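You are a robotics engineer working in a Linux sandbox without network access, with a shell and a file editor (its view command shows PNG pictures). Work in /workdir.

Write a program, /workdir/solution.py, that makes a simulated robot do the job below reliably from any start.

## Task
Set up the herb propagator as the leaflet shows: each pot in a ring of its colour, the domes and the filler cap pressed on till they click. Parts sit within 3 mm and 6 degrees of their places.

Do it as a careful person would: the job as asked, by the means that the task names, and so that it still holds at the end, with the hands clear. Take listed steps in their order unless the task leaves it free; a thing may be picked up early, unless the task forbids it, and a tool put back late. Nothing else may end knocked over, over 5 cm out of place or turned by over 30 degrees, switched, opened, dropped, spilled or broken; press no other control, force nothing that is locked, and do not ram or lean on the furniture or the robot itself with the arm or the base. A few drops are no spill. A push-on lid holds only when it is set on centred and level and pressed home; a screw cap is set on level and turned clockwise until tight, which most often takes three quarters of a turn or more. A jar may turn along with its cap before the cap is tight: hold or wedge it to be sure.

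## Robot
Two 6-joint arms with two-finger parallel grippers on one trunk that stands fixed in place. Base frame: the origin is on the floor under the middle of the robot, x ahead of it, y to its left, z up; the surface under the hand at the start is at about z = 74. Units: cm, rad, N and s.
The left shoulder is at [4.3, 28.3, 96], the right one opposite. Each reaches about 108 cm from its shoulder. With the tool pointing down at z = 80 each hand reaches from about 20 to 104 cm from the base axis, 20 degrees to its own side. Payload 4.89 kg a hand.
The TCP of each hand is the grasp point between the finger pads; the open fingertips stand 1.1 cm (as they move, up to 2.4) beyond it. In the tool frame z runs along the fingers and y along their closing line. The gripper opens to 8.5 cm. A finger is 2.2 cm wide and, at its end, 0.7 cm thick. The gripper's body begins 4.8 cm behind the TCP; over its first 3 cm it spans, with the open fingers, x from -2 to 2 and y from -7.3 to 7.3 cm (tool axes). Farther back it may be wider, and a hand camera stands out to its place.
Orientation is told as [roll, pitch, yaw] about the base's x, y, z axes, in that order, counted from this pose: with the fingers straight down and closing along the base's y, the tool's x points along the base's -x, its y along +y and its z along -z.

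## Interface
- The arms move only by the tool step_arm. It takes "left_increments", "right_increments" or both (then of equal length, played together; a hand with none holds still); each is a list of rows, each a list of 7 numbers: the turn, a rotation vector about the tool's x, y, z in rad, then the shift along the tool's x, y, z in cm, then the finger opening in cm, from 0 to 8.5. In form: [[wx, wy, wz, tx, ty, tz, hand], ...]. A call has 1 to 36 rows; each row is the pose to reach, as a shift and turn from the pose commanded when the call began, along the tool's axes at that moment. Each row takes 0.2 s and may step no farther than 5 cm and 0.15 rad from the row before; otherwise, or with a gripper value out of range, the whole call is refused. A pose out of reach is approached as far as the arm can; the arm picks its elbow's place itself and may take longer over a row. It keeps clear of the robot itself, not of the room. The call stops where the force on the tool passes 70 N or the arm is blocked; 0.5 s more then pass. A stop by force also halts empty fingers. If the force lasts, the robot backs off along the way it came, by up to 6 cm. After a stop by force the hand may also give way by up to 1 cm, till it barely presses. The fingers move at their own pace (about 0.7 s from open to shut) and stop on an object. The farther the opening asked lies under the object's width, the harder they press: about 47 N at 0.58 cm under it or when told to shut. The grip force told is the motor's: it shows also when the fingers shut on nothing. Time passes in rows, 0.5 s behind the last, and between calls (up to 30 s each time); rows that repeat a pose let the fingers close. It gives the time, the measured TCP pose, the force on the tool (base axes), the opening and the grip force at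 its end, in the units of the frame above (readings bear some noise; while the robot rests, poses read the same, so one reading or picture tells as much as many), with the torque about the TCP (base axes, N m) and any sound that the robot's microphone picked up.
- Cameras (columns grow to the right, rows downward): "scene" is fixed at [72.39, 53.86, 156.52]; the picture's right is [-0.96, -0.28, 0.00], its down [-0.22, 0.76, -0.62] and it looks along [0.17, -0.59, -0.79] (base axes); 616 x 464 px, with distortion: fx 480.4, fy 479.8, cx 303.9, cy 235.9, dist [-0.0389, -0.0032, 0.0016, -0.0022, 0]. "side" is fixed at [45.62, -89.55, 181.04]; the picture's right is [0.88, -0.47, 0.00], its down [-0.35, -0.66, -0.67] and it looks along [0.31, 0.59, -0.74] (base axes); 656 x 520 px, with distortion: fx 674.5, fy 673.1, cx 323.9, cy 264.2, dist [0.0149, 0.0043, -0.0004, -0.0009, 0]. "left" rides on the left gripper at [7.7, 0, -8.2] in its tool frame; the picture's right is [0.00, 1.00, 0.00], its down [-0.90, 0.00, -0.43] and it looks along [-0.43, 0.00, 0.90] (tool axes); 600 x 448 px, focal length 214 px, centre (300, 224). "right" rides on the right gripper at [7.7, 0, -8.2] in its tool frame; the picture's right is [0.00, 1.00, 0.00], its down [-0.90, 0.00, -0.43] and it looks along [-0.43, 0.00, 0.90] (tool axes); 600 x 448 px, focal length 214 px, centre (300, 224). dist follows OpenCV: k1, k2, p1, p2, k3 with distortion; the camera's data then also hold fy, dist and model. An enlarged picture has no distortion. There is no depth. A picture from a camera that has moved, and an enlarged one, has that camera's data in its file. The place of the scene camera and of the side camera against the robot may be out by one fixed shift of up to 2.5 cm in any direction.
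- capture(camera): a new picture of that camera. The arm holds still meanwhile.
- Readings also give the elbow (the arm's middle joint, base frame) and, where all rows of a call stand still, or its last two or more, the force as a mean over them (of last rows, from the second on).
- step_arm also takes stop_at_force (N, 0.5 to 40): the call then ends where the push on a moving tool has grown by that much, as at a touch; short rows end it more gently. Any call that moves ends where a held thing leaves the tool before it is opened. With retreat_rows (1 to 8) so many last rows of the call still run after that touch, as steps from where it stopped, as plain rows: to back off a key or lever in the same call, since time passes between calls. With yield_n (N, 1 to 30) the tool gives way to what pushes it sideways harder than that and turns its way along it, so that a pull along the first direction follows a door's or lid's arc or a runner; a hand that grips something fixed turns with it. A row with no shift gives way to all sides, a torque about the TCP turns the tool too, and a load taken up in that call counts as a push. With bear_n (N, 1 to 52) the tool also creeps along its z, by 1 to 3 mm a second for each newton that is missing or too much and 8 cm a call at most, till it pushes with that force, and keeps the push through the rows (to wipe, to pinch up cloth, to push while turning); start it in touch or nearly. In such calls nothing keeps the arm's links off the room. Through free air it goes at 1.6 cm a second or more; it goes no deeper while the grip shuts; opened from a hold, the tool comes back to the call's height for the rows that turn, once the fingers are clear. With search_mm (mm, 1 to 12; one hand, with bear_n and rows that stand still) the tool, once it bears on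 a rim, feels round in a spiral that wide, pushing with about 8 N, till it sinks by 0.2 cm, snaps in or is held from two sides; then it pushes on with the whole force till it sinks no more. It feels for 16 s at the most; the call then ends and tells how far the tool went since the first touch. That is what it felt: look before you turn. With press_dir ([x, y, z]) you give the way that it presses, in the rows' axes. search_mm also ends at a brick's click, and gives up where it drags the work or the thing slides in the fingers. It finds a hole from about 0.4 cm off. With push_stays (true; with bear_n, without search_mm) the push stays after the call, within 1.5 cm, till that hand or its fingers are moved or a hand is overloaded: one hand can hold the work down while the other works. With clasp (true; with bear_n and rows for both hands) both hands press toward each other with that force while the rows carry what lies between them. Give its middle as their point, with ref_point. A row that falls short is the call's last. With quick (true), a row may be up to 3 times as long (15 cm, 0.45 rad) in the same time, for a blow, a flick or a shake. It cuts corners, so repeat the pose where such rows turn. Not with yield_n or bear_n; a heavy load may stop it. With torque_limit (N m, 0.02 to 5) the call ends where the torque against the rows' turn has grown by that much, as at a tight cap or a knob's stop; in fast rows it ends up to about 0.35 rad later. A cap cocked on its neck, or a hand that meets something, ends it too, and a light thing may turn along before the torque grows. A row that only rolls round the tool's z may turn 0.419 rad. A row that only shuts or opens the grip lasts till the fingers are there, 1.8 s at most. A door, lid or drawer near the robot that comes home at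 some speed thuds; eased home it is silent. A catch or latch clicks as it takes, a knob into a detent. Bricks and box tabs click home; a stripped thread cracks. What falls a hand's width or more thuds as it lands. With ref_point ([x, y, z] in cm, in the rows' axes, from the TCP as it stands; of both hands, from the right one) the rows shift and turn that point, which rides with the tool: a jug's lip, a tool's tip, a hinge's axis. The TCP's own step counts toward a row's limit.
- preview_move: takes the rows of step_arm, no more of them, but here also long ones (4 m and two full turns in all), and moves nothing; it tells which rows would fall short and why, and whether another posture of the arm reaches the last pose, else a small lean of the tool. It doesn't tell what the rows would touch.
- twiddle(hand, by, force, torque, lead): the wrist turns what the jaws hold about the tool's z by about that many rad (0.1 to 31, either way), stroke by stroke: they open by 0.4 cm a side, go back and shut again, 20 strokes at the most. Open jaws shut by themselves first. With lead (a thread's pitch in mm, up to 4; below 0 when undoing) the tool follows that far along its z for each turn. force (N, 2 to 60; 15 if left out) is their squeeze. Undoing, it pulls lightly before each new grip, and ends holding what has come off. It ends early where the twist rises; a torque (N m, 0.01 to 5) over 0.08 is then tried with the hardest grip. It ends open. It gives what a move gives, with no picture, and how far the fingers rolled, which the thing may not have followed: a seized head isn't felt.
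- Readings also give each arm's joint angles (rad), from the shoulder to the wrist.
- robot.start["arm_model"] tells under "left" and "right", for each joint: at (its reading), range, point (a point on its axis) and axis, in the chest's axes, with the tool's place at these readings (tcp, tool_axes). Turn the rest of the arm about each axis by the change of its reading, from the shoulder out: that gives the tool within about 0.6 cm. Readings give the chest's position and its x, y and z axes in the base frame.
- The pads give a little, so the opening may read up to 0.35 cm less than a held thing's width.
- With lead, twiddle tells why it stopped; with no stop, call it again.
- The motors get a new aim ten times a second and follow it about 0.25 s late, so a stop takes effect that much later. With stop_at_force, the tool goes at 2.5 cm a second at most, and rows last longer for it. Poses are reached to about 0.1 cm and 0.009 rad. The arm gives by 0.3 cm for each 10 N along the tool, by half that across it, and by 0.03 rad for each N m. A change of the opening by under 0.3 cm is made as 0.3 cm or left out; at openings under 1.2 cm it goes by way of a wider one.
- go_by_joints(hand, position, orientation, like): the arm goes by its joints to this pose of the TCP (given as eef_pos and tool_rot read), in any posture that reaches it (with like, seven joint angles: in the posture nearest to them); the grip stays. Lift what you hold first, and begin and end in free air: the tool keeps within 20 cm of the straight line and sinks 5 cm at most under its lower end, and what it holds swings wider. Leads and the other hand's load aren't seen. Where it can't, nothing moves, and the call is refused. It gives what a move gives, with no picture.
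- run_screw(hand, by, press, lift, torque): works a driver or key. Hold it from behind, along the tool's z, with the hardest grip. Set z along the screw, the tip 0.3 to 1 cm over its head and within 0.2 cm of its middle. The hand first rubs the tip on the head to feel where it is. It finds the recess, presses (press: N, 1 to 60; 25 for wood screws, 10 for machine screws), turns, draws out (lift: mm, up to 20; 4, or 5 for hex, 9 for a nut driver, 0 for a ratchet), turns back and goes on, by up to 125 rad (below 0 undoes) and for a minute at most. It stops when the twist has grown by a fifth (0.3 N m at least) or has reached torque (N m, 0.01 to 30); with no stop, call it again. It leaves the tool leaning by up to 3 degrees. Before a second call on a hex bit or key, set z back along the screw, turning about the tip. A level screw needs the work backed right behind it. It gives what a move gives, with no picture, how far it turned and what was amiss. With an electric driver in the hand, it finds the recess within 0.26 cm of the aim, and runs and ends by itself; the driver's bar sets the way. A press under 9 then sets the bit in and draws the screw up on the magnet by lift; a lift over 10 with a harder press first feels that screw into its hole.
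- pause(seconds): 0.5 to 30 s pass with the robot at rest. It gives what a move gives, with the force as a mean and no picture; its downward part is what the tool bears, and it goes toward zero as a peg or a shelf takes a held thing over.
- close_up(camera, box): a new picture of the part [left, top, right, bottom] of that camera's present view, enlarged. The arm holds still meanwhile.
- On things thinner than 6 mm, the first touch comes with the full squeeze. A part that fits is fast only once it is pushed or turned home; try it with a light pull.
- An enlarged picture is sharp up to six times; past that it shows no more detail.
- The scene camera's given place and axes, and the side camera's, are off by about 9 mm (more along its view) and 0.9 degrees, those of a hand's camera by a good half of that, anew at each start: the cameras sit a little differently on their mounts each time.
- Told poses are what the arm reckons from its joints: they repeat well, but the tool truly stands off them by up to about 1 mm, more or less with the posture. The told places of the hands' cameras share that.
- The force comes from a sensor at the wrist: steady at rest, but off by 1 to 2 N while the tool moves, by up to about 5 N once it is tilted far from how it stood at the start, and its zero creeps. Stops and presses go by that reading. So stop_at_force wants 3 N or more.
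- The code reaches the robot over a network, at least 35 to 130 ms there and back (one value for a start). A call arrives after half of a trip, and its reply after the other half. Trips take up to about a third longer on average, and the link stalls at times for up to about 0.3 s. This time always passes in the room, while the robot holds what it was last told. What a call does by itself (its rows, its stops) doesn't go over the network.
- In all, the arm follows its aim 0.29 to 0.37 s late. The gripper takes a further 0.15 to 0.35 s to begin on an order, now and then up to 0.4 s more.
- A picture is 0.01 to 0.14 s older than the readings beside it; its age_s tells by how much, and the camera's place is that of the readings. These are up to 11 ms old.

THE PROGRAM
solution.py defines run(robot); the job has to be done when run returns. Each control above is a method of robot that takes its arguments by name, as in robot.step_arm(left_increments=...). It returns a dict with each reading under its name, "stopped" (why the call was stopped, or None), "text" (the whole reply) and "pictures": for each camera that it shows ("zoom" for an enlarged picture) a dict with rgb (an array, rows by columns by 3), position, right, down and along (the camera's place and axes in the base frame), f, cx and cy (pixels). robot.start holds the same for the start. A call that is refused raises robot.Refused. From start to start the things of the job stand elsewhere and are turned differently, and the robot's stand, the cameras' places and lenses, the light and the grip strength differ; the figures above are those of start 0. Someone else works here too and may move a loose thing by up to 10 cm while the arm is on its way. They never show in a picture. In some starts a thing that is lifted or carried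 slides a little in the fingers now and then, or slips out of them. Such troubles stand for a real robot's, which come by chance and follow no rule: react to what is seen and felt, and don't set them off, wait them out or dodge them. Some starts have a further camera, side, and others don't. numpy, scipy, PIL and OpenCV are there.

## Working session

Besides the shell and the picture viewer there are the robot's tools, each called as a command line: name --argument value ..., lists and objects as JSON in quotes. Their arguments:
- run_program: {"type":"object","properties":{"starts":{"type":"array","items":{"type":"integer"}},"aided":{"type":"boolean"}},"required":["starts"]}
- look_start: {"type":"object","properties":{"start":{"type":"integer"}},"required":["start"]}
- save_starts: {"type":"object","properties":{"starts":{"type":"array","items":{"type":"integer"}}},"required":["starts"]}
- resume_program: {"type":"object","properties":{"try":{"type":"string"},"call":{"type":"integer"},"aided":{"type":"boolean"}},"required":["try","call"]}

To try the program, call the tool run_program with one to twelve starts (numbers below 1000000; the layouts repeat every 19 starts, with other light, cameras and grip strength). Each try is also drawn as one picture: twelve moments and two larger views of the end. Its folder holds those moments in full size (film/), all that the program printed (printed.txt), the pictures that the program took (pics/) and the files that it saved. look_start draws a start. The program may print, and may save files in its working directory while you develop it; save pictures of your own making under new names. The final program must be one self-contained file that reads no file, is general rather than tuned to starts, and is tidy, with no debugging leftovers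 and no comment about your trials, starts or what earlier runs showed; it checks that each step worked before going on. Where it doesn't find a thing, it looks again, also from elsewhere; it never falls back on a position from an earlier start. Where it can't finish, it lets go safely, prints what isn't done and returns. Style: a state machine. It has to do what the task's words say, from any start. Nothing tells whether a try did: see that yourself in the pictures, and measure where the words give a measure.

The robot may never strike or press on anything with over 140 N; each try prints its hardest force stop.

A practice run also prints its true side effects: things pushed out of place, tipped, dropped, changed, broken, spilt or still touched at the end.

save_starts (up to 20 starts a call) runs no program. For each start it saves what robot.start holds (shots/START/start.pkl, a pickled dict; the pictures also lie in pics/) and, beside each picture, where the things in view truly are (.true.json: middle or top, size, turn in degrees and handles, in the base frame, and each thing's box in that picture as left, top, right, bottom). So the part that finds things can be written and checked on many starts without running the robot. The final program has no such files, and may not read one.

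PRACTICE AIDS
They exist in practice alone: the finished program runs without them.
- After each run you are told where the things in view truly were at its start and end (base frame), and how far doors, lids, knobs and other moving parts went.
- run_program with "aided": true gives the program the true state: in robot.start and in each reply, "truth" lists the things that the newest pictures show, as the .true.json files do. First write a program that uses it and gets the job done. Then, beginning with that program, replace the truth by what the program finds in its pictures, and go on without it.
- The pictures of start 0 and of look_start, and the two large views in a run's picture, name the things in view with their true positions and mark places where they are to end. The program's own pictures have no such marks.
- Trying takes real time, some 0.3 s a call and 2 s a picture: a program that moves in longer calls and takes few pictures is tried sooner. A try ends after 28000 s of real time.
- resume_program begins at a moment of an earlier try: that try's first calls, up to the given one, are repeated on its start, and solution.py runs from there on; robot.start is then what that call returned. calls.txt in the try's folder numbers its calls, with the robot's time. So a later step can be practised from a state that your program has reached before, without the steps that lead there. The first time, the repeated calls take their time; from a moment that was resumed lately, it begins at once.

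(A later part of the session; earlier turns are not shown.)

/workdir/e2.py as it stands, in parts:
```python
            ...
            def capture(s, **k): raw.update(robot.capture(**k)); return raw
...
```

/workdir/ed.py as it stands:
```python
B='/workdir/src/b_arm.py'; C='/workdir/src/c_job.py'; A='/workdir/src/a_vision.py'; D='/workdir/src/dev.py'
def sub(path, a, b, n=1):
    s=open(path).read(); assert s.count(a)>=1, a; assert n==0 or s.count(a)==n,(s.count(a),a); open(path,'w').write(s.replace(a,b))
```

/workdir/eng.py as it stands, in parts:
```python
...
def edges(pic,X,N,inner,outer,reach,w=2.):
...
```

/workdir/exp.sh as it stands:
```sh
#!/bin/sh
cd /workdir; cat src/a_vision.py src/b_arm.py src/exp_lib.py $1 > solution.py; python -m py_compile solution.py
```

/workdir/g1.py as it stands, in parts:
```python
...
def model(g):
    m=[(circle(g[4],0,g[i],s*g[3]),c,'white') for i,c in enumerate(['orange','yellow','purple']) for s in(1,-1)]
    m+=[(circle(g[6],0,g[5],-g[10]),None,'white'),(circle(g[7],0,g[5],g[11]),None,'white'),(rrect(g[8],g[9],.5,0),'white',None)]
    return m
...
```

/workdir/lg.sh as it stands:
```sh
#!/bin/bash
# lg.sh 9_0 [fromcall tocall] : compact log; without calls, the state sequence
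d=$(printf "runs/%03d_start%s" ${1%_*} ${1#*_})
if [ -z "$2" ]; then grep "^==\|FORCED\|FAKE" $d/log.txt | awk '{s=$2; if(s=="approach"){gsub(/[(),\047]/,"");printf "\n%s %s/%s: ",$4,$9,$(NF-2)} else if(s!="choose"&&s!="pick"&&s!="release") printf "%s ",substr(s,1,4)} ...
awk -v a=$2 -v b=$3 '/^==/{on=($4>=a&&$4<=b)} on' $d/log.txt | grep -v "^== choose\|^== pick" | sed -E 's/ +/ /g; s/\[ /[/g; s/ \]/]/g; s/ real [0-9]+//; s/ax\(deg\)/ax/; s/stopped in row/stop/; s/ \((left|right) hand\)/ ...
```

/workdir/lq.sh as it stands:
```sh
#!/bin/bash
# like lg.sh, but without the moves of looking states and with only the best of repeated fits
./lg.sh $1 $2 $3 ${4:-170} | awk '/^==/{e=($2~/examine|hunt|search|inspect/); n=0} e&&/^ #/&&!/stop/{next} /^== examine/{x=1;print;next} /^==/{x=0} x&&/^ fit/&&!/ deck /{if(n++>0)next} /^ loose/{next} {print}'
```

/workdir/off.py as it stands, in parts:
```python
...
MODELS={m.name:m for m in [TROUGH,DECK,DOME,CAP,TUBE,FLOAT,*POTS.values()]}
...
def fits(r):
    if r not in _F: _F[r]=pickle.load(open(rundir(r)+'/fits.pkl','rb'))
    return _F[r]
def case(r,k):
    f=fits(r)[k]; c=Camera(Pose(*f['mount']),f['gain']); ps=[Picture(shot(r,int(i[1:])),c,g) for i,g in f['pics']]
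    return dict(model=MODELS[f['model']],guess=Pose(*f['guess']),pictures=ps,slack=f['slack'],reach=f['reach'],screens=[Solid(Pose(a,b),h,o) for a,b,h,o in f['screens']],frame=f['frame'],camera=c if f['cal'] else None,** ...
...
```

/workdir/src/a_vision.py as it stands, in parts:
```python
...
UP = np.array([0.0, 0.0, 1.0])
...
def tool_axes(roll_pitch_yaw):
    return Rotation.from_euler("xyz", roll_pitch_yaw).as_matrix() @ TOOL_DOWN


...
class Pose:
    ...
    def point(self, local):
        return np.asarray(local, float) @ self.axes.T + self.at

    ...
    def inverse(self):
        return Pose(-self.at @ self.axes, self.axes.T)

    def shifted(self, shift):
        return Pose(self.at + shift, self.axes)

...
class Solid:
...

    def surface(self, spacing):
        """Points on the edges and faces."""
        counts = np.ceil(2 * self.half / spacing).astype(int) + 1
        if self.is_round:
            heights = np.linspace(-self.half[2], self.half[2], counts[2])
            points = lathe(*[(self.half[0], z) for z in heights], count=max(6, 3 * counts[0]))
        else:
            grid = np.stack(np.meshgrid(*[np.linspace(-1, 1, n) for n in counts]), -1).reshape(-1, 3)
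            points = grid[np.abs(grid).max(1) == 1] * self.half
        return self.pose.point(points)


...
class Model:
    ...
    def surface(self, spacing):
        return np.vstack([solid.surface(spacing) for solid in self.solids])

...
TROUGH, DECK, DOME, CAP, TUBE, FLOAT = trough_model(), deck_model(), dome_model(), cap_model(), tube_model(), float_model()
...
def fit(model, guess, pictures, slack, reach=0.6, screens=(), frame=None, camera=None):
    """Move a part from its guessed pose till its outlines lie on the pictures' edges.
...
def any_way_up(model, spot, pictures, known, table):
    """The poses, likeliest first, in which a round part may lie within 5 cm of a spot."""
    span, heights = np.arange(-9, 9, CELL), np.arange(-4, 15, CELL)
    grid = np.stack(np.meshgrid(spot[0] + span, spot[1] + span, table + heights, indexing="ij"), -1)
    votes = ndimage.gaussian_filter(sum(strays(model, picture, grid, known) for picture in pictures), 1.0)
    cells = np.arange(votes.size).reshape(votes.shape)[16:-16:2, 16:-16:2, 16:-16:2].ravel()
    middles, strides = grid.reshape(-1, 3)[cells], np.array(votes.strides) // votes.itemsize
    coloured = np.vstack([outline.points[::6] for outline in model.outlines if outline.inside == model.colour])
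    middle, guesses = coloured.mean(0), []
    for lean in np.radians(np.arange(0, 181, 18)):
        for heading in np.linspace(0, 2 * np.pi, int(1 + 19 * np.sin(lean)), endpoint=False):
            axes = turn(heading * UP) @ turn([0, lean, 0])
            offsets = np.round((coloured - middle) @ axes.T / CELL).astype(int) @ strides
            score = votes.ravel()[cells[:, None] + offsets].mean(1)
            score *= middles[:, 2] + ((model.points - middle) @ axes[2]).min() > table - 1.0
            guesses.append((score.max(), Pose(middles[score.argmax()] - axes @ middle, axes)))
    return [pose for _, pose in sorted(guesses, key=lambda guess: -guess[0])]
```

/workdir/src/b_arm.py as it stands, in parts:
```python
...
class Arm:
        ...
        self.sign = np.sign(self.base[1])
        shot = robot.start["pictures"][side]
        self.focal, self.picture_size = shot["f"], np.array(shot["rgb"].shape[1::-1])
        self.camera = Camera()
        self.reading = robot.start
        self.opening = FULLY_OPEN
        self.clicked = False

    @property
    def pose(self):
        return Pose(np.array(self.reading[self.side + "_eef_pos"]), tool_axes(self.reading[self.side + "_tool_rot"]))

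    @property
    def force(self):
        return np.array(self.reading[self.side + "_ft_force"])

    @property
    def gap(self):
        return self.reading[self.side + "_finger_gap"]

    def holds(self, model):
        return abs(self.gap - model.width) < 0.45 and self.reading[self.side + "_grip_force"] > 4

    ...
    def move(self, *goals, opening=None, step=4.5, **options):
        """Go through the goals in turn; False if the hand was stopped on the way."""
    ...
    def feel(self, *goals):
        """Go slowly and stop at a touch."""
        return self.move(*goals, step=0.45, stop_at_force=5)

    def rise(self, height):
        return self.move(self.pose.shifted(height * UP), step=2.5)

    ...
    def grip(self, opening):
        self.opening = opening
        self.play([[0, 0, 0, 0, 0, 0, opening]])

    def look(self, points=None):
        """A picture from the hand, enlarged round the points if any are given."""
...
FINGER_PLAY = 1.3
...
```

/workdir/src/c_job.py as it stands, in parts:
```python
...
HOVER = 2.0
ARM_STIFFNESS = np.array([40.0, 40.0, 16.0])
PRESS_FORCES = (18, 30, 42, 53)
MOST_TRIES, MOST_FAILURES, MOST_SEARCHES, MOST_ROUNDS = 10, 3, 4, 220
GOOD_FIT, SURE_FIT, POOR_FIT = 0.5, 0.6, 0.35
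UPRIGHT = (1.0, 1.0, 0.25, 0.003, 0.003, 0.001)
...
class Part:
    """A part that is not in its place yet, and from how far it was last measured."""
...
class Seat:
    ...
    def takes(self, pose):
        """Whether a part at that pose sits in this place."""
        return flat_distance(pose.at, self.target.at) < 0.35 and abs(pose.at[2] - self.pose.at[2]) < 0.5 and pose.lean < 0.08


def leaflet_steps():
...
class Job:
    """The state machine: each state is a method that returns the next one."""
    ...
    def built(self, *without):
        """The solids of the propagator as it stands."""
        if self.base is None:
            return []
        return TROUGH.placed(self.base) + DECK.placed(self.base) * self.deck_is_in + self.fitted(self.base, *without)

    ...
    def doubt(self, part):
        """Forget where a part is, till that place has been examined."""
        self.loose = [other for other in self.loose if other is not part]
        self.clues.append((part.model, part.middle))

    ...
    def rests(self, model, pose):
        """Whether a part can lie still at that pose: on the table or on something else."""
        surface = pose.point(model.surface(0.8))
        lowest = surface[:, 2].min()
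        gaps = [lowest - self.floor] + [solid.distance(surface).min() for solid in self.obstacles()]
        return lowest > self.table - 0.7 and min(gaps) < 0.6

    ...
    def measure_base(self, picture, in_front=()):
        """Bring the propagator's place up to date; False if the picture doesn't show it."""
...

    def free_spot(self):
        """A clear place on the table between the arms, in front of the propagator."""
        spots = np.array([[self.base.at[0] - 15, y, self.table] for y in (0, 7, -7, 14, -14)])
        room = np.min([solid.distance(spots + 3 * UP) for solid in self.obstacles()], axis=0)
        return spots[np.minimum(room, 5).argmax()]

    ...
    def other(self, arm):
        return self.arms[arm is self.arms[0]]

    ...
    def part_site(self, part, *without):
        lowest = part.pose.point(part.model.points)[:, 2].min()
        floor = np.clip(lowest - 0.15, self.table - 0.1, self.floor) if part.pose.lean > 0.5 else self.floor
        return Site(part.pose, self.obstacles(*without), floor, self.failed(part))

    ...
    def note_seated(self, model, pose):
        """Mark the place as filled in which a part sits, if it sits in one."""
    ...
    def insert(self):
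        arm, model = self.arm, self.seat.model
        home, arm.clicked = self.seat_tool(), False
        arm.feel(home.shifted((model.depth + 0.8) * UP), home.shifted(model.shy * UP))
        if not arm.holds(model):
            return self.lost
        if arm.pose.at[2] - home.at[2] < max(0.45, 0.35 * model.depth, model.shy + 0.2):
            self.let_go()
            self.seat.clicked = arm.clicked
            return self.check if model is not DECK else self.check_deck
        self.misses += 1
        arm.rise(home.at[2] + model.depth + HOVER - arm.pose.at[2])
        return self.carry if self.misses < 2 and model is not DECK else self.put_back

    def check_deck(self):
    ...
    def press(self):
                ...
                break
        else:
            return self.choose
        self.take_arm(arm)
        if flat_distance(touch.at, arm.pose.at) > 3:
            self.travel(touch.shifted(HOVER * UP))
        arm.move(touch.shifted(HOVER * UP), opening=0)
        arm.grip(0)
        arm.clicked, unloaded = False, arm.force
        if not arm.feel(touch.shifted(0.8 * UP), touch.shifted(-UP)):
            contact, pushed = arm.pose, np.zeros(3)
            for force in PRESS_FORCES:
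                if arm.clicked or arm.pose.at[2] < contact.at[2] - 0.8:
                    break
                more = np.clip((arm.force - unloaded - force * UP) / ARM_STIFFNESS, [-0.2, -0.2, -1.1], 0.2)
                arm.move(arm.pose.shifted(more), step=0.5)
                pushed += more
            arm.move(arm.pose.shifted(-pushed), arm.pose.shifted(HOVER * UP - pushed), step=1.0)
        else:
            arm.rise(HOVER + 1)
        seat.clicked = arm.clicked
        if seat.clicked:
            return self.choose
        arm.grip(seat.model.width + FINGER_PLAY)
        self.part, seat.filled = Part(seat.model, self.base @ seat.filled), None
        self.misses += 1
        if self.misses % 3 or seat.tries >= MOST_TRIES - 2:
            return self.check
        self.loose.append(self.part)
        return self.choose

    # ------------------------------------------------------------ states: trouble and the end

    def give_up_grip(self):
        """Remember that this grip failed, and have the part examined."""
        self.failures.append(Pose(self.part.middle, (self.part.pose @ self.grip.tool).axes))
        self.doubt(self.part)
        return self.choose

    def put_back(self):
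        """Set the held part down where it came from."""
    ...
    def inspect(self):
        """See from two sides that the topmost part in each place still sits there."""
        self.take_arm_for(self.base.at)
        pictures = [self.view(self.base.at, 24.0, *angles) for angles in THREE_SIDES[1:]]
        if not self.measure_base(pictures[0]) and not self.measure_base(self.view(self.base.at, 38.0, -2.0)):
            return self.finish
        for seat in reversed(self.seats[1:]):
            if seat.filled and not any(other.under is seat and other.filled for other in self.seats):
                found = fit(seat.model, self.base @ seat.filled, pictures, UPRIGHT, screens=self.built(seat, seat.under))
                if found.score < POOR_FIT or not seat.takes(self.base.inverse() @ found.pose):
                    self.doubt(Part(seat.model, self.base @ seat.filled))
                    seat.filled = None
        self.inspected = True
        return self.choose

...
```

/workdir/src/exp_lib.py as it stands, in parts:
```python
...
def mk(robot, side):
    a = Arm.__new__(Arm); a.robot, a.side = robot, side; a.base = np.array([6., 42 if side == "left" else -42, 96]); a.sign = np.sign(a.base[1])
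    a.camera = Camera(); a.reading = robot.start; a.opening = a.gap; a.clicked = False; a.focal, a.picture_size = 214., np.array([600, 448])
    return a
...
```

```bash
cd /workdir && python - <<'E'
exec(open('off.py').read())
r='22_32'; last=None
for k,f in enumerate(fits(r)):
    if f['model'] in('trough','deck') and f['score']>.5 and abs(f['pose'][0][1])<15:
        p=f['pose'][0]
        if last is None or np.linalg.norm(p-last)>.35: print(k,f['state'],f['model'],round(f['score'],2),p.round(2),round(np.degrees(Pose(*f['pose']).yaw),1))
        last=p
E
./lq.sh 22_32 22 34 130 | cut -c1-130; ./lg.sh 22_35 | cut -c1-100;  ./lg.sh 22_36 | cut -c1-100
```

```text
2 find_trough trough 0.92 [83.66 -4.06 77.69] -89.2
19 align deck 0.9 [70.7  -4.33 94.81] -89.1
20 check_deck deck 0.98 [83.58 -4.09 77.86] -89.1
105 align deck 0.82 [85.92 -3.53 77.77] -90.5
== grasp call 22 t 37 ('deck', 'in the trough', 0)
 #23 41s l 18rows [89.35 31.97 77.94] [0 0.21 -1.74] F [0.7, -0.8, 0.7] gap 3.26 0.0 
 fit17 deck p11 s0.98 [88.45 32.51 74.83] d [-0.04 0.03 -0.03] ax [0 0.] yaw 0.15 
 #25 43s l 1rows [89.35 31.97 77.94] [0.01 0.21 -1.74] F [0.9, -0.9, 0.6] gap 1.95 36.8 
== carry call 25 t 43 ('deck', 'in the trough', 1)
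 #26 44s l 6rows [89.44 32.06 89.68] [0.01 0.21 -1.74] F [1.0, -0.2, -2.3] gap 1.95 36.7 
 #27 48s l 14rows [70.24 -5.2 97.9] [0.02 0.21 2.99] F [0.1, 0.5, -1.7] gap 1.95 36.9 
== align call 27 t 48 ('deck', 'in the trough', 1)
 fit18 trough p12 s0.86 [83.57 -4.08 77.76] d [-0.09 0.03 -0.07] ax [0. 0.] yaw -88.87 
 fit19 deck p13 s0.90 [70.7 -4.33 94.81] d [-0.02 0.02 0.] ax [0.1 0.4] yaw -89.06 
 #30 50s l 7rows [83.11 -4.95 83.69] [0.01 0.21 2.99] F [0.3, 0.0, -1.3] gap 1.95 36.6 
== insert call 30 t 50 ('deck', 'in the trough', 1)
 #31 53s l 11rows [83.23 -5.04 80.9] [0. 0.2 2.99] F [0.9, -0.5, 0.8] gap 1.95 36.2 ['stop 11: touch
 #32 54s l 1rows [83.13 -5.03 80.91] [0. 0.2 2.99] F [0.5, -0.7, 0.0] gap 3.26 0.0 
 #33 55s l 3rows [83.15 -5.02 84.89] [0. 0.2 2.99] F [0.1, 0.0, -0.9] gap 3.26 0.1 
== check_deck call 33 t 55 ('deck', 'in the trough', 1)
 fit20 deck p14 s0.98 [83.58 -4.09 77.86] d [-0.07 0.02 0.06] ax [0. 0.] yaw -89.14 
== calibrate_other call 34 t 55 ('deck', 'in the trough', 1)
 #35 57s l 3rows [83.16 -5.03 88.82] [0. 0.2 2.99] F [0.1, -1.0, 0.3] gap 3.26 0.0 
 #36 60s l 15rows [54.08 48.02 104.95] [0. 0 -2.21] F [0.9, -0.4, 0.0] gap 3.26 0.0 
 #37 65s r 18rows [78.49 -8.53 95.11] [0 0.4 -2.42] F [0.0, 1.3, -1.4] gap 8.51 0.0 
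 fit21 deck p15 s0.99 [83.5 -4.02 77.89] d [-0.09 0.07 0.03] ax [0.3 0.4] yaw -89.59 
 #39 66s r 4rows [75.02 -10.24 91.01] [0. 0.7 -2.51] F [1.0, 1.8, -3.4] gap 8.51 0.1 
 #41 68s r 6rows [83.16 -4.24 93.53] [0.01 0. -2.51] F [-0.5, 0.3, -0.1] gap 8.51 0.0 
 #43 71s r 12rows [78.75 -7.19 92.65] [0.35 0.11 -1.32] F [-0.8, 1.0, -1.5] gap 8.51 0.1 
 #45 74s r 12rows [79.22 -3.92 93.] [-0.01 -0.3 -0.01] F [-0.6, 0.6, -0.9] gap 8.51 0.0 
 #47 78s r 14rows [77.99 -2.84 92.54] [-0.35 0.1 1.68] F [-0.9, 0.4, -0.5] gap 8.51 0.1 
 fit22 deck p20 s1.00 [83.72 -4.15 77.79] d [0.23 -0.13 -0.06] ax [0. 0.] yaw -89.37 mount [-0.18 0.25 0.03]
find find 
19 deck/the: gras carr alig inse chec cali 
48 filler/in: gras carr alig inse chec pres sear 
   (x1 more)
304 gauge/in: gras carr alig inse carr alig inse chec 
325 float/gauge: gras carr alig inse chec insp fini 

find find 
19 deck/the: gras carr alig inse chec cali 
48 filler/in: gras carr alig inse chec pres sear 
   (x1 more)
   (x1 more)
   (x1 more)
196 dome/yellow: 
   (x1 more)
225 dome/orange: give 
333 float/gauge: gras carr alig inse chec insp fini 
```

```bash
cd /workdir && python - <<'E'
exec(open('off.py').read())
F=fits('22_32')
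for k in range(100,108): f=F[k]; print(k,f['state'],f['model'],f['pics'][-1][0],round(f['score'],2),f['pose'][0].round(2))
E
n=$(grep -n "fit105 " runs/022_start32/log.txt | cut -d: -f1); sed -n "$((n-26)),$((n+4))p" runs/022_start32/log.txt | grep -v "fit\|choose\|pick" | sed -E 's/ +/ /g' | cut -c1-140; echo; ./lg.sh 22_35 310 318 150 | cut -c1-150; echo; ./lg.sh 22_36 196 199 260;  ./lg.sh 22_36 225 229 200
```

```text
100 check deck p77 0.96 [83.8  -4.17 77.8 ]
101 check dome p78 0.87 [87.36  6.24 79.7 ]
102 approach dome p79 0.89 [ 75.27 -34.92  74.36]
103 approach dome p80 0.89 [ 75.3  -34.94  74.5 ]
104 grasp dome p81 0.89 [ 75.32 -34.96  74.49]
105 align deck p82 0.82 [85.92 -3.53 77.77]
106 align dome p83 0.89 [87.36 -1.43 82.1 ]
107 align deck p84 0.94 [85.91 -3.5  77.81]
== check call 180 t 290 real 404 ('dome', 'on the pot in the back orange ring', 1)
== press call 182 t 290 real 406 ('dome', 'on the pot in the back orange ring', 1)
 #183 293s r 3rows [87.23 6.19 89.08] [-0. 0.4 -2.97] F [-0.1, 0.7, -1.5] gap 0.0 33.0 
 #184 293s r 1rows [87.23 6.19 89.08] [-0. 0.4 -2.97] F [-0.1, 0.5, -1.5] gap 0.0 33.2 
 #185 296s r 9rows [87.2 6.27 87.18] [ 0. 0.41 -2.97] F [-0.1, 0.2, -1.7] gap 0.0 31.9 ['stopped in row 8 (right hand): touch; the commanded
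 #186 297s r 4rows [87.23 6.27 86.8 ] [ 0. 0.41 -2.97] F [-0.9, 0.4, 8.9] gap 0.0 32.4 
 #187 298s r 4rows [87.25 6.23 86.44] [ 0. 0.43 -2.97] F [1.1, 1.1, 18.9] gap 0.0 30.7 ['heard: snap']
 #188 301s r 7rows [87.21 6.2 89.13] [ 0. 0.41 -2.97] F [0.1, 0.5, -2.0] gap 0.0 33.1 
== approach call 188 t 301 real 434 ('dome', 'on the pot in the back yellow ring', 0)
 #189 306s r 14rows [ 74.93 -34.53 84.44] [0. 0.3 2.44] F [-0.4, 0.5, -0.3] gap 6.21 0.1 
== grasp call 191 t 306 real 441 ('dome', 'on the pot in the back yellow ring', 0)
 #192 311s r 19rows [ 74.83 -34.5 77.45] [0. 0.3 2.45] F [-0.7, 0.2, 0.1] gap 6.21 0.2 
 #194 312s r 1rows [ 74.84 -34.48 77.5 ] [-0. 0.3 2.44] F [-0.1, 0.1, 0.6] gap 4.77 8.1 
== carry call 194 t 312 real 448 ('dome', 'on the pot in the back yellow ring', 1)
 #195 314s r 6rows [ 74.81 -34.48 89.53] [0. 0.3 2.44] F [-0.6, -0.3, -0.8] gap 4.77 8.9 
 #196 317s r 11rows [86.73 -1.49 85.29] [-0.01 0.3 -3.04] F [-0.7, 1.2, -1.0] gap 4.77 9.0 
== align call 196 t 317 real 456 ('dome', 'on the pot in the back yellow ring', 1)
 #199 318s r 3rows [86.78 -1.5 89.55] [-0.01 0.3 -3.04] F [-0.5, 1.2, -1.9] gap 4.77 8.2 
 #200 320s r 4rows [88.98 -0.86 85.36] [ 0. 0.31 -3.06] F [-0.4, 0.5, -1.7] gap 4.86 11.5 

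== carry call 310 t 511 ('gauge tube', 'in LEVEL', 1)
 #311 513s r 6rows [82.45 18.21 94.52] [-0.01 0.5 -2.01] F [-0.4, 0.6, -2.7] gap 1.69 42.9 
 #312 516s r 12rows [88.1 -15.46 87.7] [0. 0.5 -2.35] F [0.7, 0.9, -2.5] gap 1.69 42.4 
== align call 312 t 516 ('gauge tube', 'in LEVEL', 1)
 fit141 deck p119 s0.94 [85.15 -2.91 77.8] d [-0.03 -0.03 -0.07] ax [0. 0.] yaw -89.57 
 fit142 gauge tube p120 s0.83 [88.96 -14.59 79.75] d [0. 0.01 0.04] ax [-0.1 -0.1] [13 17 0]/[13 17 0] 
== insert call 314 t 516 ('gauge tube', 'in LEVEL', 1)
 #315 519s r 16rows [88.09 -15.46 85.57] [0. 0.5 -2.35] F [0.6, 0.7, -3.2] gap 1.69 42.7 ['stop 9: touch
 #316 520s r 2rows [88.06 -15.45 87.77] [0. 0.5 -2.35] F [0.4, 0.5, -3.2] gap 1.69 42.9 
== carry call 316 t 520 ('gauge tube', 'in LEVEL', 1)
 #317 522s r 4rows [88.1 -15.53 94.51] [0. 0.5 -2.35] F [0.4, 0.5, -3.2] gap 1.69 42.5 
 #318 523s r 5rows [88. -15.47 87.68] [-0.01 0.49 -2.35] F [0.7, 0.6, -2.4] gap 1.69 42.2 
== align call 318 t 523 ('gauge tube', 'in LEVEL', 1)
 fit143 deck p121 s0.94 [85.16 -2.9 77.79] d [0.01 0.01 -0.07] ax [0. 0.] yaw -89.56 
 fit144 gauge tube p122 s0.83 [88.75 -14.62 79.71] d [-0.02 -0.01 0] ax [0.5 0.] [13 17 0]/[13 17 0] 

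== approach call 196 t 342 ('dome', 'on the pot in the back yellow ring', 0)
 grip left cost 1.34 pick [0. 0.4 3.05] put [0 0.4 -2.74] [75.01 -24.21 74.28] lean 0 
 #197 349s r 18rows [54.3 -48.15 104.99] [0 0. 2.21] F [0.3, 0.2, 0.3] gap 0.0 37.0 
 #198 354s l 19rows [74.04 -24.13 84.35] [-0.01 0.39 3.05] F [0.1, 0.1, 0.3] gap 6.2 0.0 
 fit100 dome p81 s0.85 [75.3 -15.53 74.28] d [0.05 -0.03 0.] ax [0 0] [48 0 0]/[48 15 0] 
 fit101 dome p81 s0.87 [75.18 -30.42 74.28] d [-0.07 0.08 0.] ax [0. 0.] [48 0 0]/[48 8 0] 
 loose: float [76. 29.4 74.3]; gauge tube [83. 29.3 74.3]; dome [82.8 -15.7 74.3]; dome [75.3 -15.5 74.3]; dome [82.5 -33. 74.3]; dome [75. -24.2 74.3]; dome [82.6 -24.3 74.3]; dome [75.2 -30.4 74.3]
== approach call 199 t 354 ('dome', 'on the pot in the back yellow ring', 0)
 grip right cost 1.63 pick [0. 0.4 1.66] put [0 0.4 -3.] [75.18 -30.42 74.28] lean 0 
 #200 357s l 2rows [74.09 -24.11 85.18] [0 0.4 3.05] F [-0.2, -0.8, 0.0] gap 6.2 0.1 
 #201 362s l 19rows [54.07 48.19 104.62] [0.01 0 -2.18] F [0.1, -0.3, 0.5] gap 6.2 0.0 
 #202 364s r 11rows [75.08 -29.64 84.32] [0.01 0.4 1.66] F [-0.4, 0.6, -0.8] gap 6.2 0.0 
 fit102 dome p82 s0.89 [75.07 -31.89 74.28] d [0.07 0.11 0.] ax [0 0.] [48 0 0]/[48 0 0] 
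 loose: float [76. 29.4 74.3]; gauge tube [83. 29.3 74.3]; dome [82.8 -15.7 74.3]; dome [75.3 -15.5 74.3]; dome [82.5 -33. 74.3]; dome [75. -24.2 74.3]; dome [82.6 -24.3 74.3]; dome [75.1 -31.9 74.3]
== approach call 225 t 398 ('dome', 'on the pot in the front orange ring', 0)
 grip right cost 1.28 pick [0. 0.3 2.97] put [0 0.3 -2.83] [75.01 -24.21 74.28] lean 0 
 #226 404s r 13rows [74.29 -23.98 84.24] [0 0.3 2.97] F [-0.3, -0.1, 0.4] gap 6.2 0.0 
 fit109 dome p90 s0.89 [82.61 -24.38 74.28] d [0.11 0.12 0.] ax [0. 0.] [48 0 0]/[48 0 0] 
 fit110 dome p91 s0.00 [75.01 -24.21 74.28] d [0. 0. 0.] ax [0. 0.] [0 0 0]/[48 0 0] 
== give_up_grip call 228 t 404 ('dome', 'on the pot in the front orange ring', 0)
== approach call 228 t 404 ('dome', 'on the pot in the front orange ring', 0)
 grip right cost 1.24 pick [0 0.3 3.05] put [0 0.3 -2.83] [75.3 -15.53 74.28] lean 0 
 #229 408s r 2rows [74.31 -23.98 85.1] [0 0.3 2.97] F [0.1, -0.3, -0.7] gap 6.24 0.1 
 #230 410s r 5rows [74.69 -15.48 84.39] [0. 0.3 3.05] F [0.2, 0.1, 0.2] gap 6.2 0.0 
 fit111 dome p92 s0.89 [82.78 -15.76 74.28] d [0.03 -0.01 0.] ax [0. 0.] [48 0 0]/[48 0 0] 
 fit112 dome p93 s0.89 [75.2 -15.62 74.43] d [-0.11 -0.09 0.15] ax [0 0] [48 0 0]/[48 0 0] 
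```

```bash
cd /workdir && cat > /tmp/p.py <<'E'
from ed import *
sub(A, "    def surface(self, spacing):\n        return np.vstack([solid.surface(spacing) for solid in self.solids])\n",
 "    @property\n    def edges(self):\n        return np.vstack([outline.points for outline in self.outlines])\n\n    def surface(self, spacing):\n        return np.vstack([solid.surface(spacing) for solid in self.solids])\n")
sub(C, "        surface = pose.point(model.surface(0.8))\n        lowest = surface[:, 2].min()\n", "        surface, lowest = pose.point(model.surface(0.8)), pose.point(model.edges)[:, 2].min()\n")
sub(C, "lowest = part.pose.point(part.model.points)[:, 2].min()\n        floor = np.clip(lowest - 0.15, self.table - 0.1,", "lowest = part.pose.point(part.model.edges)[:, 2].min()\n        floor = np.clip(lowest - 0.25, self.table - 0.1,")
sub(A, "((model.points - middle) @ axes[2]).min() > table - 1.0", "((edges - middle) @ axes[2]).min() > table - 1.0")
sub(A, "    middle, guesses = coloured.mean(0), []\n", "    middle, edges, guesses = coloured.mean(0), model.edges, []\n")
sub(C, "        return self.carry if self.misses < 2 and model is not DECK else self.put_back\n", "        return self.carry if self.misses < {DECK: 1, DOME: 2}.get(model, 4) else self.put_back\n")
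E
PYTHONPATH=. python /tmp/p.py; ./lg.sh 22_32 174 180 120 | grep -v fit; cat > e3.py <<'E'

def tr(robot, tag):
    T = robot.capture(camera="right")["truth"]
    print(tag, [t["centre"][:2] for t in T if "trough" in t["name"]], [(int(t["yaw"]), t["centre"][2]) for t in T if t["name"].endswith("pot")])
def run(robot):
    print([(int(t["yaw"]), t["centre"][2]) for t in robot.start.get("truth", []) if t["name"].endswith("pot")])
    for k in range(3): tr(robot, k); robot.pause(seconds=2.0)
E
./exp.sh e3.py; grep -c . runs/022_start32/calls.txt; sed -n '188,196p' runs/022_start32/calls.txt | tr '\n' ';'
```

```text
== align call 175 t 285 ('dome', 'on the pot in the back orange ring', 1)
== insert call 177 t 285 ('dome', 'on the pot in the back orange ring', 1)
 #178 288s r 7rows [86.75 6.06 83.34] [0. 0.29 -3.04] F [-0.5, 1.0, -1.2] gap 4.93 16.8 
 #179 289s r 1rows [86.76 6.06 83.33] [0. 0.29 -3.04] F [-0.3, 0.8, -1.4] gap 6.11 0.2 
 #180 290s r 4rows [86.75 6.07 89.45] [0. 0.29 -3.04] F [-0.3, 0.3, -2.0] gap 6.11 0.1 
== check call 180 t 290 ('dome', 'on the pot in the back orange ring', 1)
336
188 300.6 s step_arm;189 305.9 s step_arm;190 305.9 s capture;191 306.2 s close_up;192 310.6 s step_arm;193 310.7 s close_up;194 312.0 s step_arm;195 313.8 s step_arm;196 316.7 s step_arm;
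```

resume_program --try "022_start32" --call 188 --aided true

```text
start 32: the program ran to its end; ended at 308 s after 6 calls; force stops 0; side effects: none; picture: runs/023_start32/film.png
truly, at the start (base frame, cm): propagator trough middle [83.6, -4.0, 76.1], turned -89.0 degrees; gauge tube middle [83.0, 19.3, 78.2], turned -90.0 degrees; red-tipped float middle [76.0, 19.3, 79.3], turned -90.0 degrees; pot deck middle [88.5, 32.5, 75.8], turned 0.0 degrees; orange basil pot middle [108.9, -38.6, 76.7], turned -8.0 degrees; orange basil pot middle [90.4, -34.4, 77.1], turned -88.0 degrees; yellow parsley pot middle [90.6, -41.4, 77.1], turned 161.0 degrees; yellow parsley pot middle [99.6, -28.5, 77.1], turned 57.0 degrees; purple chive pot middle [99.0, -39.1, 77.1], turned -25.0 degrees; purple chive pot middle [90.2, -25.8, 77.1], turned -88.0 degrees; clear dome middle [82.6, -26.1, 76.8], turned -88.0 degrees; clear dome middle [82.8, -34.7, 76.8], turned -88.0 degrees; blue filler cap middle [90.0, 19.3, 75.6], turned -90.0 degrees; clear dome middle [83.1, -43.3, 76.8], turned -88.0 degrees; clear dome middle [75.0, -26.3, 76.8], turned -88.0 degrees; clear dome middle [75.2, -34.9, 76.8], turned -88.0 degrees
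truly, at the end (base frame, cm): propagator trough middle [85.8, -3.4, 76.1], turned -91.0 degrees; gauge tube middle [83.0, 19.3, 78.2], turned -90.0 degrees; red-tipped float middle [76.0, 19.3, 79.3], turned -90.0 degrees; pot deck middle [85.9, -3.5, 78.8], turned -90.0 degrees; orange basil pot middle [82.3, 7.0, 77.5], turned -88.0 degrees; orange basil pot middle [89.5, 6.9, 77.5], turned -70.0 degrees; yellow parsley pot middle [89.5, -0.7, 77.5], turned 56.0 degrees; yellow parsley pot middle [82.3, -0.6, 77.5], turned 157.0 degrees; purple chive pot middle [82.3, -8.3, 77.5], turned 34.0 degrees; purple chive pot middle [89.4, -8.2, 77.5], turned 144.0 degrees; clear dome middle [82.6, -26.1, 76.8], turned -88.0 degrees; clear dome middle [82.8, -34.7, 76.8], turned -88.0 degrees; blue filler cap middle [82.2, -15.3, 78.2], turned 150.0 degrees; clear dome middle [83.1, -43.3, 76.8], turned -88.0 degrees; clear dome middle [75.0, -26.3, 76.8], turned -88.0 degrees; clear dome middle [75.2, -34.9, 76.8], turned -88.0 degrees
[(-88, 77.5), (-70, 77.5), (56, 77.5), (157, 77.5), (34, 77.5), (144, 77.5)]
0 [[85.8, -3.4]] [(-88, 77.5), (-70, 77.5), (56, 77.5), (157, 77.5), (34, 77.5), (144, 77.5)]
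1 [[85.8, -3.4]] [(-88, 77.5), (-70, 77.5), (56, 77.5), (157, 77.5), (34, 77.5), (144, 77.5)]
2 [[85.8, -3.4]] [(-88, 77.5), (-70, 77.5), (56, 77.5), (157, 77.5), (34, 77.5), (144, 77.5)]
```

```bash
cd /workdir && cat > e3.py <<'E'

def tr(a, tag):
    T = a.robot.capture(camera="right")["truth"]
    print(tag, "t%.1f z%.2f" % (a.reading["time"], a.pose.at[2]), a.force, [t["centre"][:2] for t in T if "trough" in t["name"]], [(int(t["yaw"]), t["centre"][2]) for t in T if t["name"].endswith("pot")], [(t["centre"][2], t["tilt"]) for t in T if "dome" in t["name"] and t["centre"][1] > 0], "CLICK" * a.clicked)
def run(robot):
    a = mk(robot, "right"); tr(a, "start"); robot.pause(seconds=1.0); tr(a, "wait")
    p = Pose(np.array([87.23, 6.19, 89.08]), tool_axes([0, .4, -2.97])); a.move(p, opening=0); a.grip(0); tr(a, "shut")
    a.feel(p.shifted(-1.2 * UP), p.shifted(-3 * UP)); tr(a, "touch")
    for k in range(3):
        if not a.clicked: a.move(a.pose.shifted(-.6 * UP), step=.5); tr(a, "push")
    a.rise(3); tr(a, "up")
E
./exp.sh e3.py
```

```text
(no output)
```

resume_program --try "022_start32" --call 182 --aided true

```text
start 32: the program ran to its end; ended at 303 s after 16 calls; force stops 0; side effects: none; picture: runs/024_start32/film.png
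truly, at the start (base frame, cm): propagator trough middle [83.6, -4.0, 76.1], turned -89.0 degrees; gauge tube middle [83.0, 19.3, 78.2], turned -90.0 degrees; red-tipped float middle [76.0, 19.3, 79.3], turned -90.0 degrees; pot deck middle [88.5, 32.5, 75.8], turned 0.0 degrees; orange basil pot middle [108.9, -38.6, 76.7], turned -8.0 degrees; orange basil pot middle [90.4, -34.4, 77.1], turned -88.0 degrees; yellow parsley pot middle [90.6, -41.4, 77.1], turned 161.0 degrees; yellow parsley pot middle [99.6, -28.5, 77.1], turned 57.0 degrees; purple chive pot middle [99.0, -39.1, 77.1], turned -25.0 degrees; purple chive pot middle [90.2, -25.8, 77.1], turned -88.0 degrees; clear dome middle [82.6, -26.1, 76.8], turned -88.0 degrees; clear dome middle [82.8, -34.7, 76.8], turned -88.0 degrees; blue filler cap middle [90.0, 19.3, 75.6], turned -90.0 degrees; clear dome middle [83.1, -43.3, 76.8], turned -88.0 degrees; clear dome middle [75.0, -26.3, 76.8], turned -88.0 degrees; clear dome middle [75.2, -34.9, 76.8], turned -88.0 degrees
truly, at the end (base frame, cm): propagator trough middle [83.7, -4.1, 76.1], turned -89.0 degrees; gauge tube middle [83.0, 19.3, 78.2], turned -90.0 degrees; red-tipped float middle [76.0, 19.3, 79.3], turned -90.0 degrees; pot deck middle [83.8, -4.2, 78.8], turned -89.0 degrees; orange basil pot middle [80.1, 6.1, 77.5], turned 22.0 degrees; orange basil pot middle [87.3, 6.2, 77.5], turned -58.0 degrees; yellow parsley pot middle [87.4, -1.4, 77.5], turned 151.0 degrees; yellow parsley pot middle [80.2, -1.5, 77.5], turned 54.0 degrees; purple chive pot middle [80.3, -9.0, 77.5], turned 6.0 degrees; purple chive pot middle [87.5, -8.9, 77.5], turned 132.0 degrees; clear dome middle [82.6, -26.1, 76.8], turned -88.0 degrees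; clear dome middle [82.8, -34.7, 76.8], turned -88.0 degrees; blue filler cap middle [80.3, -16.0, 78.2], turned 151.0 degrees; clear dome middle [83.1, -43.3, 76.8], turned -88.0 degrees; clear dome middle [75.0, -26.3, 76.8], turned -88.0 degrees; clear dome middle [75.2, -34.9, 76.8], turned -88.0 degrees
start t290.6 z89.49 [-0.2  0.4 -2.2] [[83.7, -4.1]] [(22, 77.5), (-58, 77.5), (151, 77.5), (54, 77.5), (6, 77.5), (132, 77.5)] [] 
wait t290.6 z89.49 [-0.2  0.4 -2.2] [[83.7, -4.1]] [(22, 77.5), (-58, 77.5), (151, 77.5), (54, 77.5), (6, 77.5), (132, 77.5)] [] 
shut t295.1 z89.04 [-0.6  0.3 -1.5] [[83.7, -4.1]] [(22, 77.5), (-58, 77.5), (151, 77.5), (54, 77.5), (6, 77.5), (132, 77.5)] [] 
touch t297.5 z87.17 [ 0.2  1.4 -1. ] [[83.7, -4.1]] [(22, 77.5), (-58, 77.5), (151, 77.5), (54, 77.5), (6, 77.5), (132, 77.5)] [] 
push t298.8 z87.15 [-0.3  0.9  6.8] [[83.7, -4.1]] [(22, 77.5), (-58, 77.5), (151, 77.5), (54, 77.5), (6, 77.5), (132, 77.5)] [] 
push t300.1 z87.14 [-1.7  1.  15.4] [[83.7, -4.1]] [(22, 77.5), (-58, 77.5), (151, 77.5), (54, 77.5), (6, 77.5), (132, 77.5)] [] 
push t301.5 z86.99 [-3.7 -1.7 23.7] [[83.7, -4.1]] [(22, 77.5), (-58, 77.5), (151, 77.5), (54, 77.5), (6, 77.5), (132, 77.5)] [] CLICK
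up t302.8 z88.34 [ 0.   0.8 -1.3] [[83.7, -4.1]] [(22, 77.5), (-58, 77.5), (151, 77.5), (54, 77.5), (6, 77.5), (132, 77.5)] [] CLICK
```

```bash
cd /workdir; cat > e3.py <<'E'

def pots(robot):
    return [t for t in robot.capture(camera="right")["truth"] if t["name"].endswith("pot")]
def run(robot):
    a = mk(robot, "right"); rng = np.random.default_rng(0); ax = tool_axes([0, .4, -2.97]); at = np.array([87.23, 6.19, 87.15])
    a.move(Pose(at + 1.5 * UP, ax), opening=0); a.grip(0); P = pots(robot); ref = np.array([87.3, 6.2]); out = {"A": "", "B": ""}; F = {"A": [], "B": []}
    for block in range(60):
        kind = "AB"[block % 2]; c = min((np.array(t["centre"][:2]) for t in P), key=lambda c: np.linalg.norm(c - ref)); at[:2] += c - ref; ref = c
        for k in range(6):
            top = Pose(at + np.r_[rng.normal(size=2) * .1, 0], ax)
            if kind == "A": a.feel(top.shifted(.8 * UP), top.shifted(-UP)); F[kind].append(a.force[2]); a.move(a.pose.shifted(-.6 * UP), step=.5)
            else: a.move(top.shifted(.8 * UP), top.shifted(-.65 * UP), step=.5); F[kind].append(a.force[2])
            a.move(top.shifted(1.2 * UP), step=1.)
        Q = pots(robot); d = max(abs((p["yaw"] - q["yaw"] + 180) % 360 - 180) for p, q in zip(P, Q)); P = Q
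        out[kind] += ("." if d < 4 else "[%d]" % d) + "c" * a.clicked; a.clicked = False
        if max(t["tilt"] for t in Q) > 3:
            robot.pause(seconds=10); P = pots(robot)
            if max(t["tilt"] for t in P) > 3: out[kind] += "STOP"; break
    print(out, {k: np.round([np.min(v), np.mean(v), np.max(v)], 1) for k, v in F.items() if v})
E
./exp.sh e3.py
```

```text
(no output)
```

resume_program --try "022_start32" --call 182 --aided true

```text
start 32: the program ran to its end; ended at 422 s after 88 calls; force stops 0; side effects: none; picture: runs/025_start32/film.png
truly, at the start (base frame, cm): propagator trough middle [83.6, -4.0, 76.1], turned -89.0 degrees; gauge tube middle [83.0, 19.3, 78.2], turned -90.0 degrees; red-tipped float middle [76.0, 19.3, 79.3], turned -90.0 degrees; pot deck middle [88.5, 32.5, 75.8], turned 0.0 degrees; orange basil pot middle [108.9, -38.6, 76.7], turned -8.0 degrees; orange basil pot middle [90.4, -34.4, 77.1], turned -88.0 degrees; yellow parsley pot middle [90.6, -41.4, 77.1], turned 161.0 degrees; yellow parsley pot middle [99.6, -28.5, 77.1], turned 57.0 degrees; purple chive pot middle [99.0, -39.1, 77.1], turned -25.0 degrees; purple chive pot middle [90.2, -25.8, 77.1], turned -88.0 degrees; clear dome middle [82.6, -26.1, 76.8], turned -88.0 degrees; clear dome middle [82.8, -34.7, 76.8], turned -88.0 degrees; blue filler cap middle [90.0, 19.3, 75.6], turned -90.0 degrees; clear dome middle [83.1, -43.3, 76.8], turned -88.0 degrees; clear dome middle [75.0, -26.3, 76.8], turned -88.0 degrees; clear dome middle [75.2, -34.9, 76.8], turned -88.0 degrees
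truly, at the end (base frame, cm): propagator trough middle [83.3, -4.2, 76.1], turned -89.0 degrees; gauge tube middle [83.0, 19.3, 78.2], turned -90.0 degrees; red-tipped float middle [76.0, 19.3, 79.3], turned -90.0 degrees; pot deck middle [83.3, -4.2, 78.8], turned -89.0 degrees; orange basil pot middle [80.2, 5.9, 79.1], turned -64.0 degrees; orange basil pot middle [86.8, 6.3, 77.5], turned -59.0 degrees; yellow parsley pot middle [115.1, -22.9, 76.7], turned -23.0 degrees; yellow parsley pot middle [79.8, -1.4, 77.5], turned -57.0 degrees; purple chive pot middle [80.0, -9.7, 79.2], turned -122.0 degrees; purple chive pot middle [87.0, -9.0, 77.5], turned 78.0 degrees; clear dome middle [82.6, -26.1, 76.8], turned -88.0 degrees; clear dome middle [82.8, -34.7, 76.8], turned -88.0 degrees; blue filler cap middle [79.9, -16.0, 78.2], turned 151.0 degrees; clear dome middle [83.1, -43.3, 76.8], turned -88.0 degrees; clear dome middle [75.0, -26.3, 76.8], turned -88.0 degrees; clear dome middle [75.2, -34.9, 76.8], turned -88.0 degrees
{'A': '..[174]STOP', 'B': '..'} {'A': array([-1.7, -0.7,  0.1]), 'B': array([6.3, 7.1, 8.7])}
```

```bash
cd /workdir; sed -i 's/kind = "AB"\[block % 2\]/kind = "B"/; s/range(60)/range(30)/; s/default_rng(0)/default_rng(1)/' e3.py && ./exp.sh e3.py
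```

```text
(no output)
```

resume_program --try "022_start32" --call 182 --aided true

```text
start 32: the program ran to its end; ended at 857 s after 393 calls; force stops 0; side effects: none; picture: runs/026_start32/film.png
truly, at the start (base frame, cm): propagator trough middle [83.6, -4.0, 76.1], turned -89.0 degrees; gauge tube middle [83.0, 19.3, 78.2], turned -90.0 degrees; red-tipped float middle [76.0, 19.3, 79.3], turned -90.0 degrees; pot deck middle [88.5, 32.5, 75.8], turned 0.0 degrees; orange basil pot middle [108.9, -38.6, 76.7], turned -8.0 degrees; orange basil pot middle [90.4, -34.4, 77.1], turned -88.0 degrees; yellow parsley pot middle [90.6, -41.4, 77.1], turned 161.0 degrees; yellow parsley pot middle [99.6, -28.5, 77.1], turned 57.0 degrees; purple chive pot middle [99.0, -39.1, 77.1], turned -25.0 degrees; purple chive pot middle [90.2, -25.8, 77.1], turned -88.0 degrees; clear dome middle [82.6, -26.1, 76.8], turned -88.0 degrees; clear dome middle [82.8, -34.7, 76.8], turned -88.0 degrees; blue filler cap middle [90.0, 19.3, 75.6], turned -90.0 degrees; clear dome middle [83.1, -43.3, 76.8], turned -88.0 degrees; clear dome middle [75.0, -26.3, 76.8], turned -88.0 degrees; clear dome middle [75.2, -34.9, 76.8], turned -88.0 degrees
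truly, at the end (base frame, cm): propagator trough middle [83.1, -5.4, 76.1], turned -88.0 degrees; gauge tube middle [83.0, 19.3, 78.2], turned -90.0 degrees; red-tipped float middle [76.0, 19.3, 79.3], turned -90.0 degrees; pot deck middle [83.0, -5.5, 78.8], turned -87.0 degrees; orange basil pot middle [78.9, 4.7, 77.5], turned -149.0 degrees; orange basil pot middle [86.2, 5.1, 77.5], turned -51.0 degrees; yellow parsley pot middle [86.5, -2.5, 77.5], turned 153.0 degrees; yellow parsley pot middle [79.4, -2.8, 77.5], turned 57.0 degrees; purple chive pot middle [79.7, -10.4, 77.5], turned 38.0 degrees; purple chive pot middle [86.9, -10.1, 77.5], turned 57.0 degrees; clear dome middle [82.6, -26.1, 76.8], turned -88.0 degrees; clear dome middle [82.8, -34.7, 76.8], turned -88.0 degrees; blue filler cap middle [80.0, -17.4, 78.2], turned 153.0 degrees; clear dome middle [83.1, -43.3, 76.8], turned -88.0 degrees; clear dome middle [75.0, -26.3, 76.8], turned -88.0 degrees; clear dome middle [75.2, -34.9, 76.8], turned -88.0 degrees
{'A': '', 'B': '.........................[171]....'} {'B': array([-2.2,  6.3,  9.7])}
```

```bash
cd /workdir; cat > /tmp/p.py <<'E'
from ed import *
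s=open(C).read(); i=s.index("        arm.clicked, unloaded = False, arm.force\n"); j=s.index("        arm.grip(seat.model.width + FINGER_PLAY)\n        self.part, seat.filled")
s=s[:i]+'''        arm.clicked, unloaded, pushed = False, arm.force, -PRESS_FORCES[0] * UP / ARM_STIFFNESS
        arm.move(touch.shifted(0.8 * UP), touch.shifted(pushed), step=0.45, stop_at_force=36)
        for force in PRESS_FORCES[1:]:
            if arm.clicked or arm.pose.at[2] < touch.at[2] - 0.8:
                break
            more = np.clip((arm.force - unloaded - force * UP) / ARM_STIFFNESS, [-0.2, -0.2, -1.1], 0.2)
            arm.move(arm.pose.shifted(more), step=0.5)
            pushed += more
        arm.move(arm.pose.shifted(-pushed), arm.pose.shifted(HOVER * UP - pushed), step=1.0)
        seat.clicked = arm.clicked
        if seat.clicked:
            return self.check_others
'''+s[j:]
i=s.index("        for seat in reversed(self.seats[1:]):"); j=s.index("        self.inspected = True")
s=s[:i]+'''        for seat in self.unseated(pictures):
            self.doubt(Part(seat.model, self.base @ seat.filled))
            seat.filled = None
'''+s[j:]
open(C,"w").write(s)
sub(C, "PRESS_FORCES = (18, 30, 42, 53)", "PRESS_FORCES = (20, 31, 42, 53)")
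sub(C, '''    def free_spot(self):''', '''    def unseated(self, pictures, least_seen=0):
        """The filled places whose topmost part the pictures don't show sitting there."""
        places = []
        for seat in self.seats[1:]:
            if seat.filled and not any(other.under is seat and other.filled for other in self.seats):
                found = fit(seat.model, self.base @ seat.filled, pictures, UPRIGHT, screens=self.built(seat, seat.under))
                sits = found.score > POOR_FIT and seat.takes(self.base.inverse() @ found.pose)
                if found.seen.sum() >= least_seen and not sits:
                    places.append(seat)
        return places

    def free_spot(self):''')
sub(C, '''    # ------------------------------------------------------------ states: trouble and the end
''', '''    def check_others(self):
        """See that pressing has left the other parts in their places."""
        picture = self.arm.look()
        return self.choose if self.measure_base(picture) and not self.unseated([picture], 60) else self.inspect

    # ------------------------------------------------------------ states: trouble and the end
''')
sub("lg.sh", 'grep -v "gras carr alig inse chec \\(pres \\)\\?$"', 'grep -v "gras carr alig inse chec \\(pres chec \\)\\?$"')
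E
PYTHONPATH=. python /tmp/p.py; python - <<'E'
# offline: what would unseated() say on the wide pictures taken in 'check' (similar viewpoint)?
exec(open('off.py').read())
for r in ('22_34','22_37','22_21'):
    F=fits(r); steps=leaflet_steps(); seats=sum(steps,[]); j=Job.__new__(Job); j.seats=seats; j.steps=steps; j.loose=[]; seats[0].filled=seats[0].pose; out=[]
    for k,f in enumerate(F):
        if f['state']=='check' and f['model']=='deck': j.base=Pose(*f['pose']); pic=case(r,k)['pictures']
        elif f['state']=='check':
            j.note_seated(MODELS[f['model']],Pose(*f['pose']))
            if f['model'] in('dome','filler cap'):
                row=[]
                for s in seats[1:]:
                    if s.filled and not any(o.under is s and o.filled for o in seats):
                        g=fit(s.model,j.base@s.filled,pic,UPRIGHT,screens=j.built(s,s.under)); ok=g.score>POOR_FIT and s.takes(j.base.inverse()@g.pose)
                        if not ok or g.score<.5: row.append('%s%s%.2f/%d'%(s.model.name[:3],' ok ' if ok else ' BAD ',g.score,g.seen.sum()))
                out.append(','.join(row) or '-')
    print(r,' | '.join(out))
E
```

```text
22_34 - | fil BAD 0.00/0,pur ok 0.41/55,pur BAD 0.00/0 | fil BAD 0.00/0,ora BAD 0.00/0,pur ok 0.47/50 | pur ok 0.43/82 | yel BAD 0.18/17 | dom BAD 0.00/14 | -
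22_37 - | pur ok 0.48/74,pur BAD 0.00/0 | fil BAD 0.00/0,ora BAD 0.00/0 | - | - | - | -
22_21 - | fil BAD 0.00/0,yel ok 0.44/16,pur BAD 0.00/1,pur BAD 0.00/0 | fil BAD 0.00/0 | fil BAD 0.00/0,pur BAD 0.00/0 | - | - | -
```

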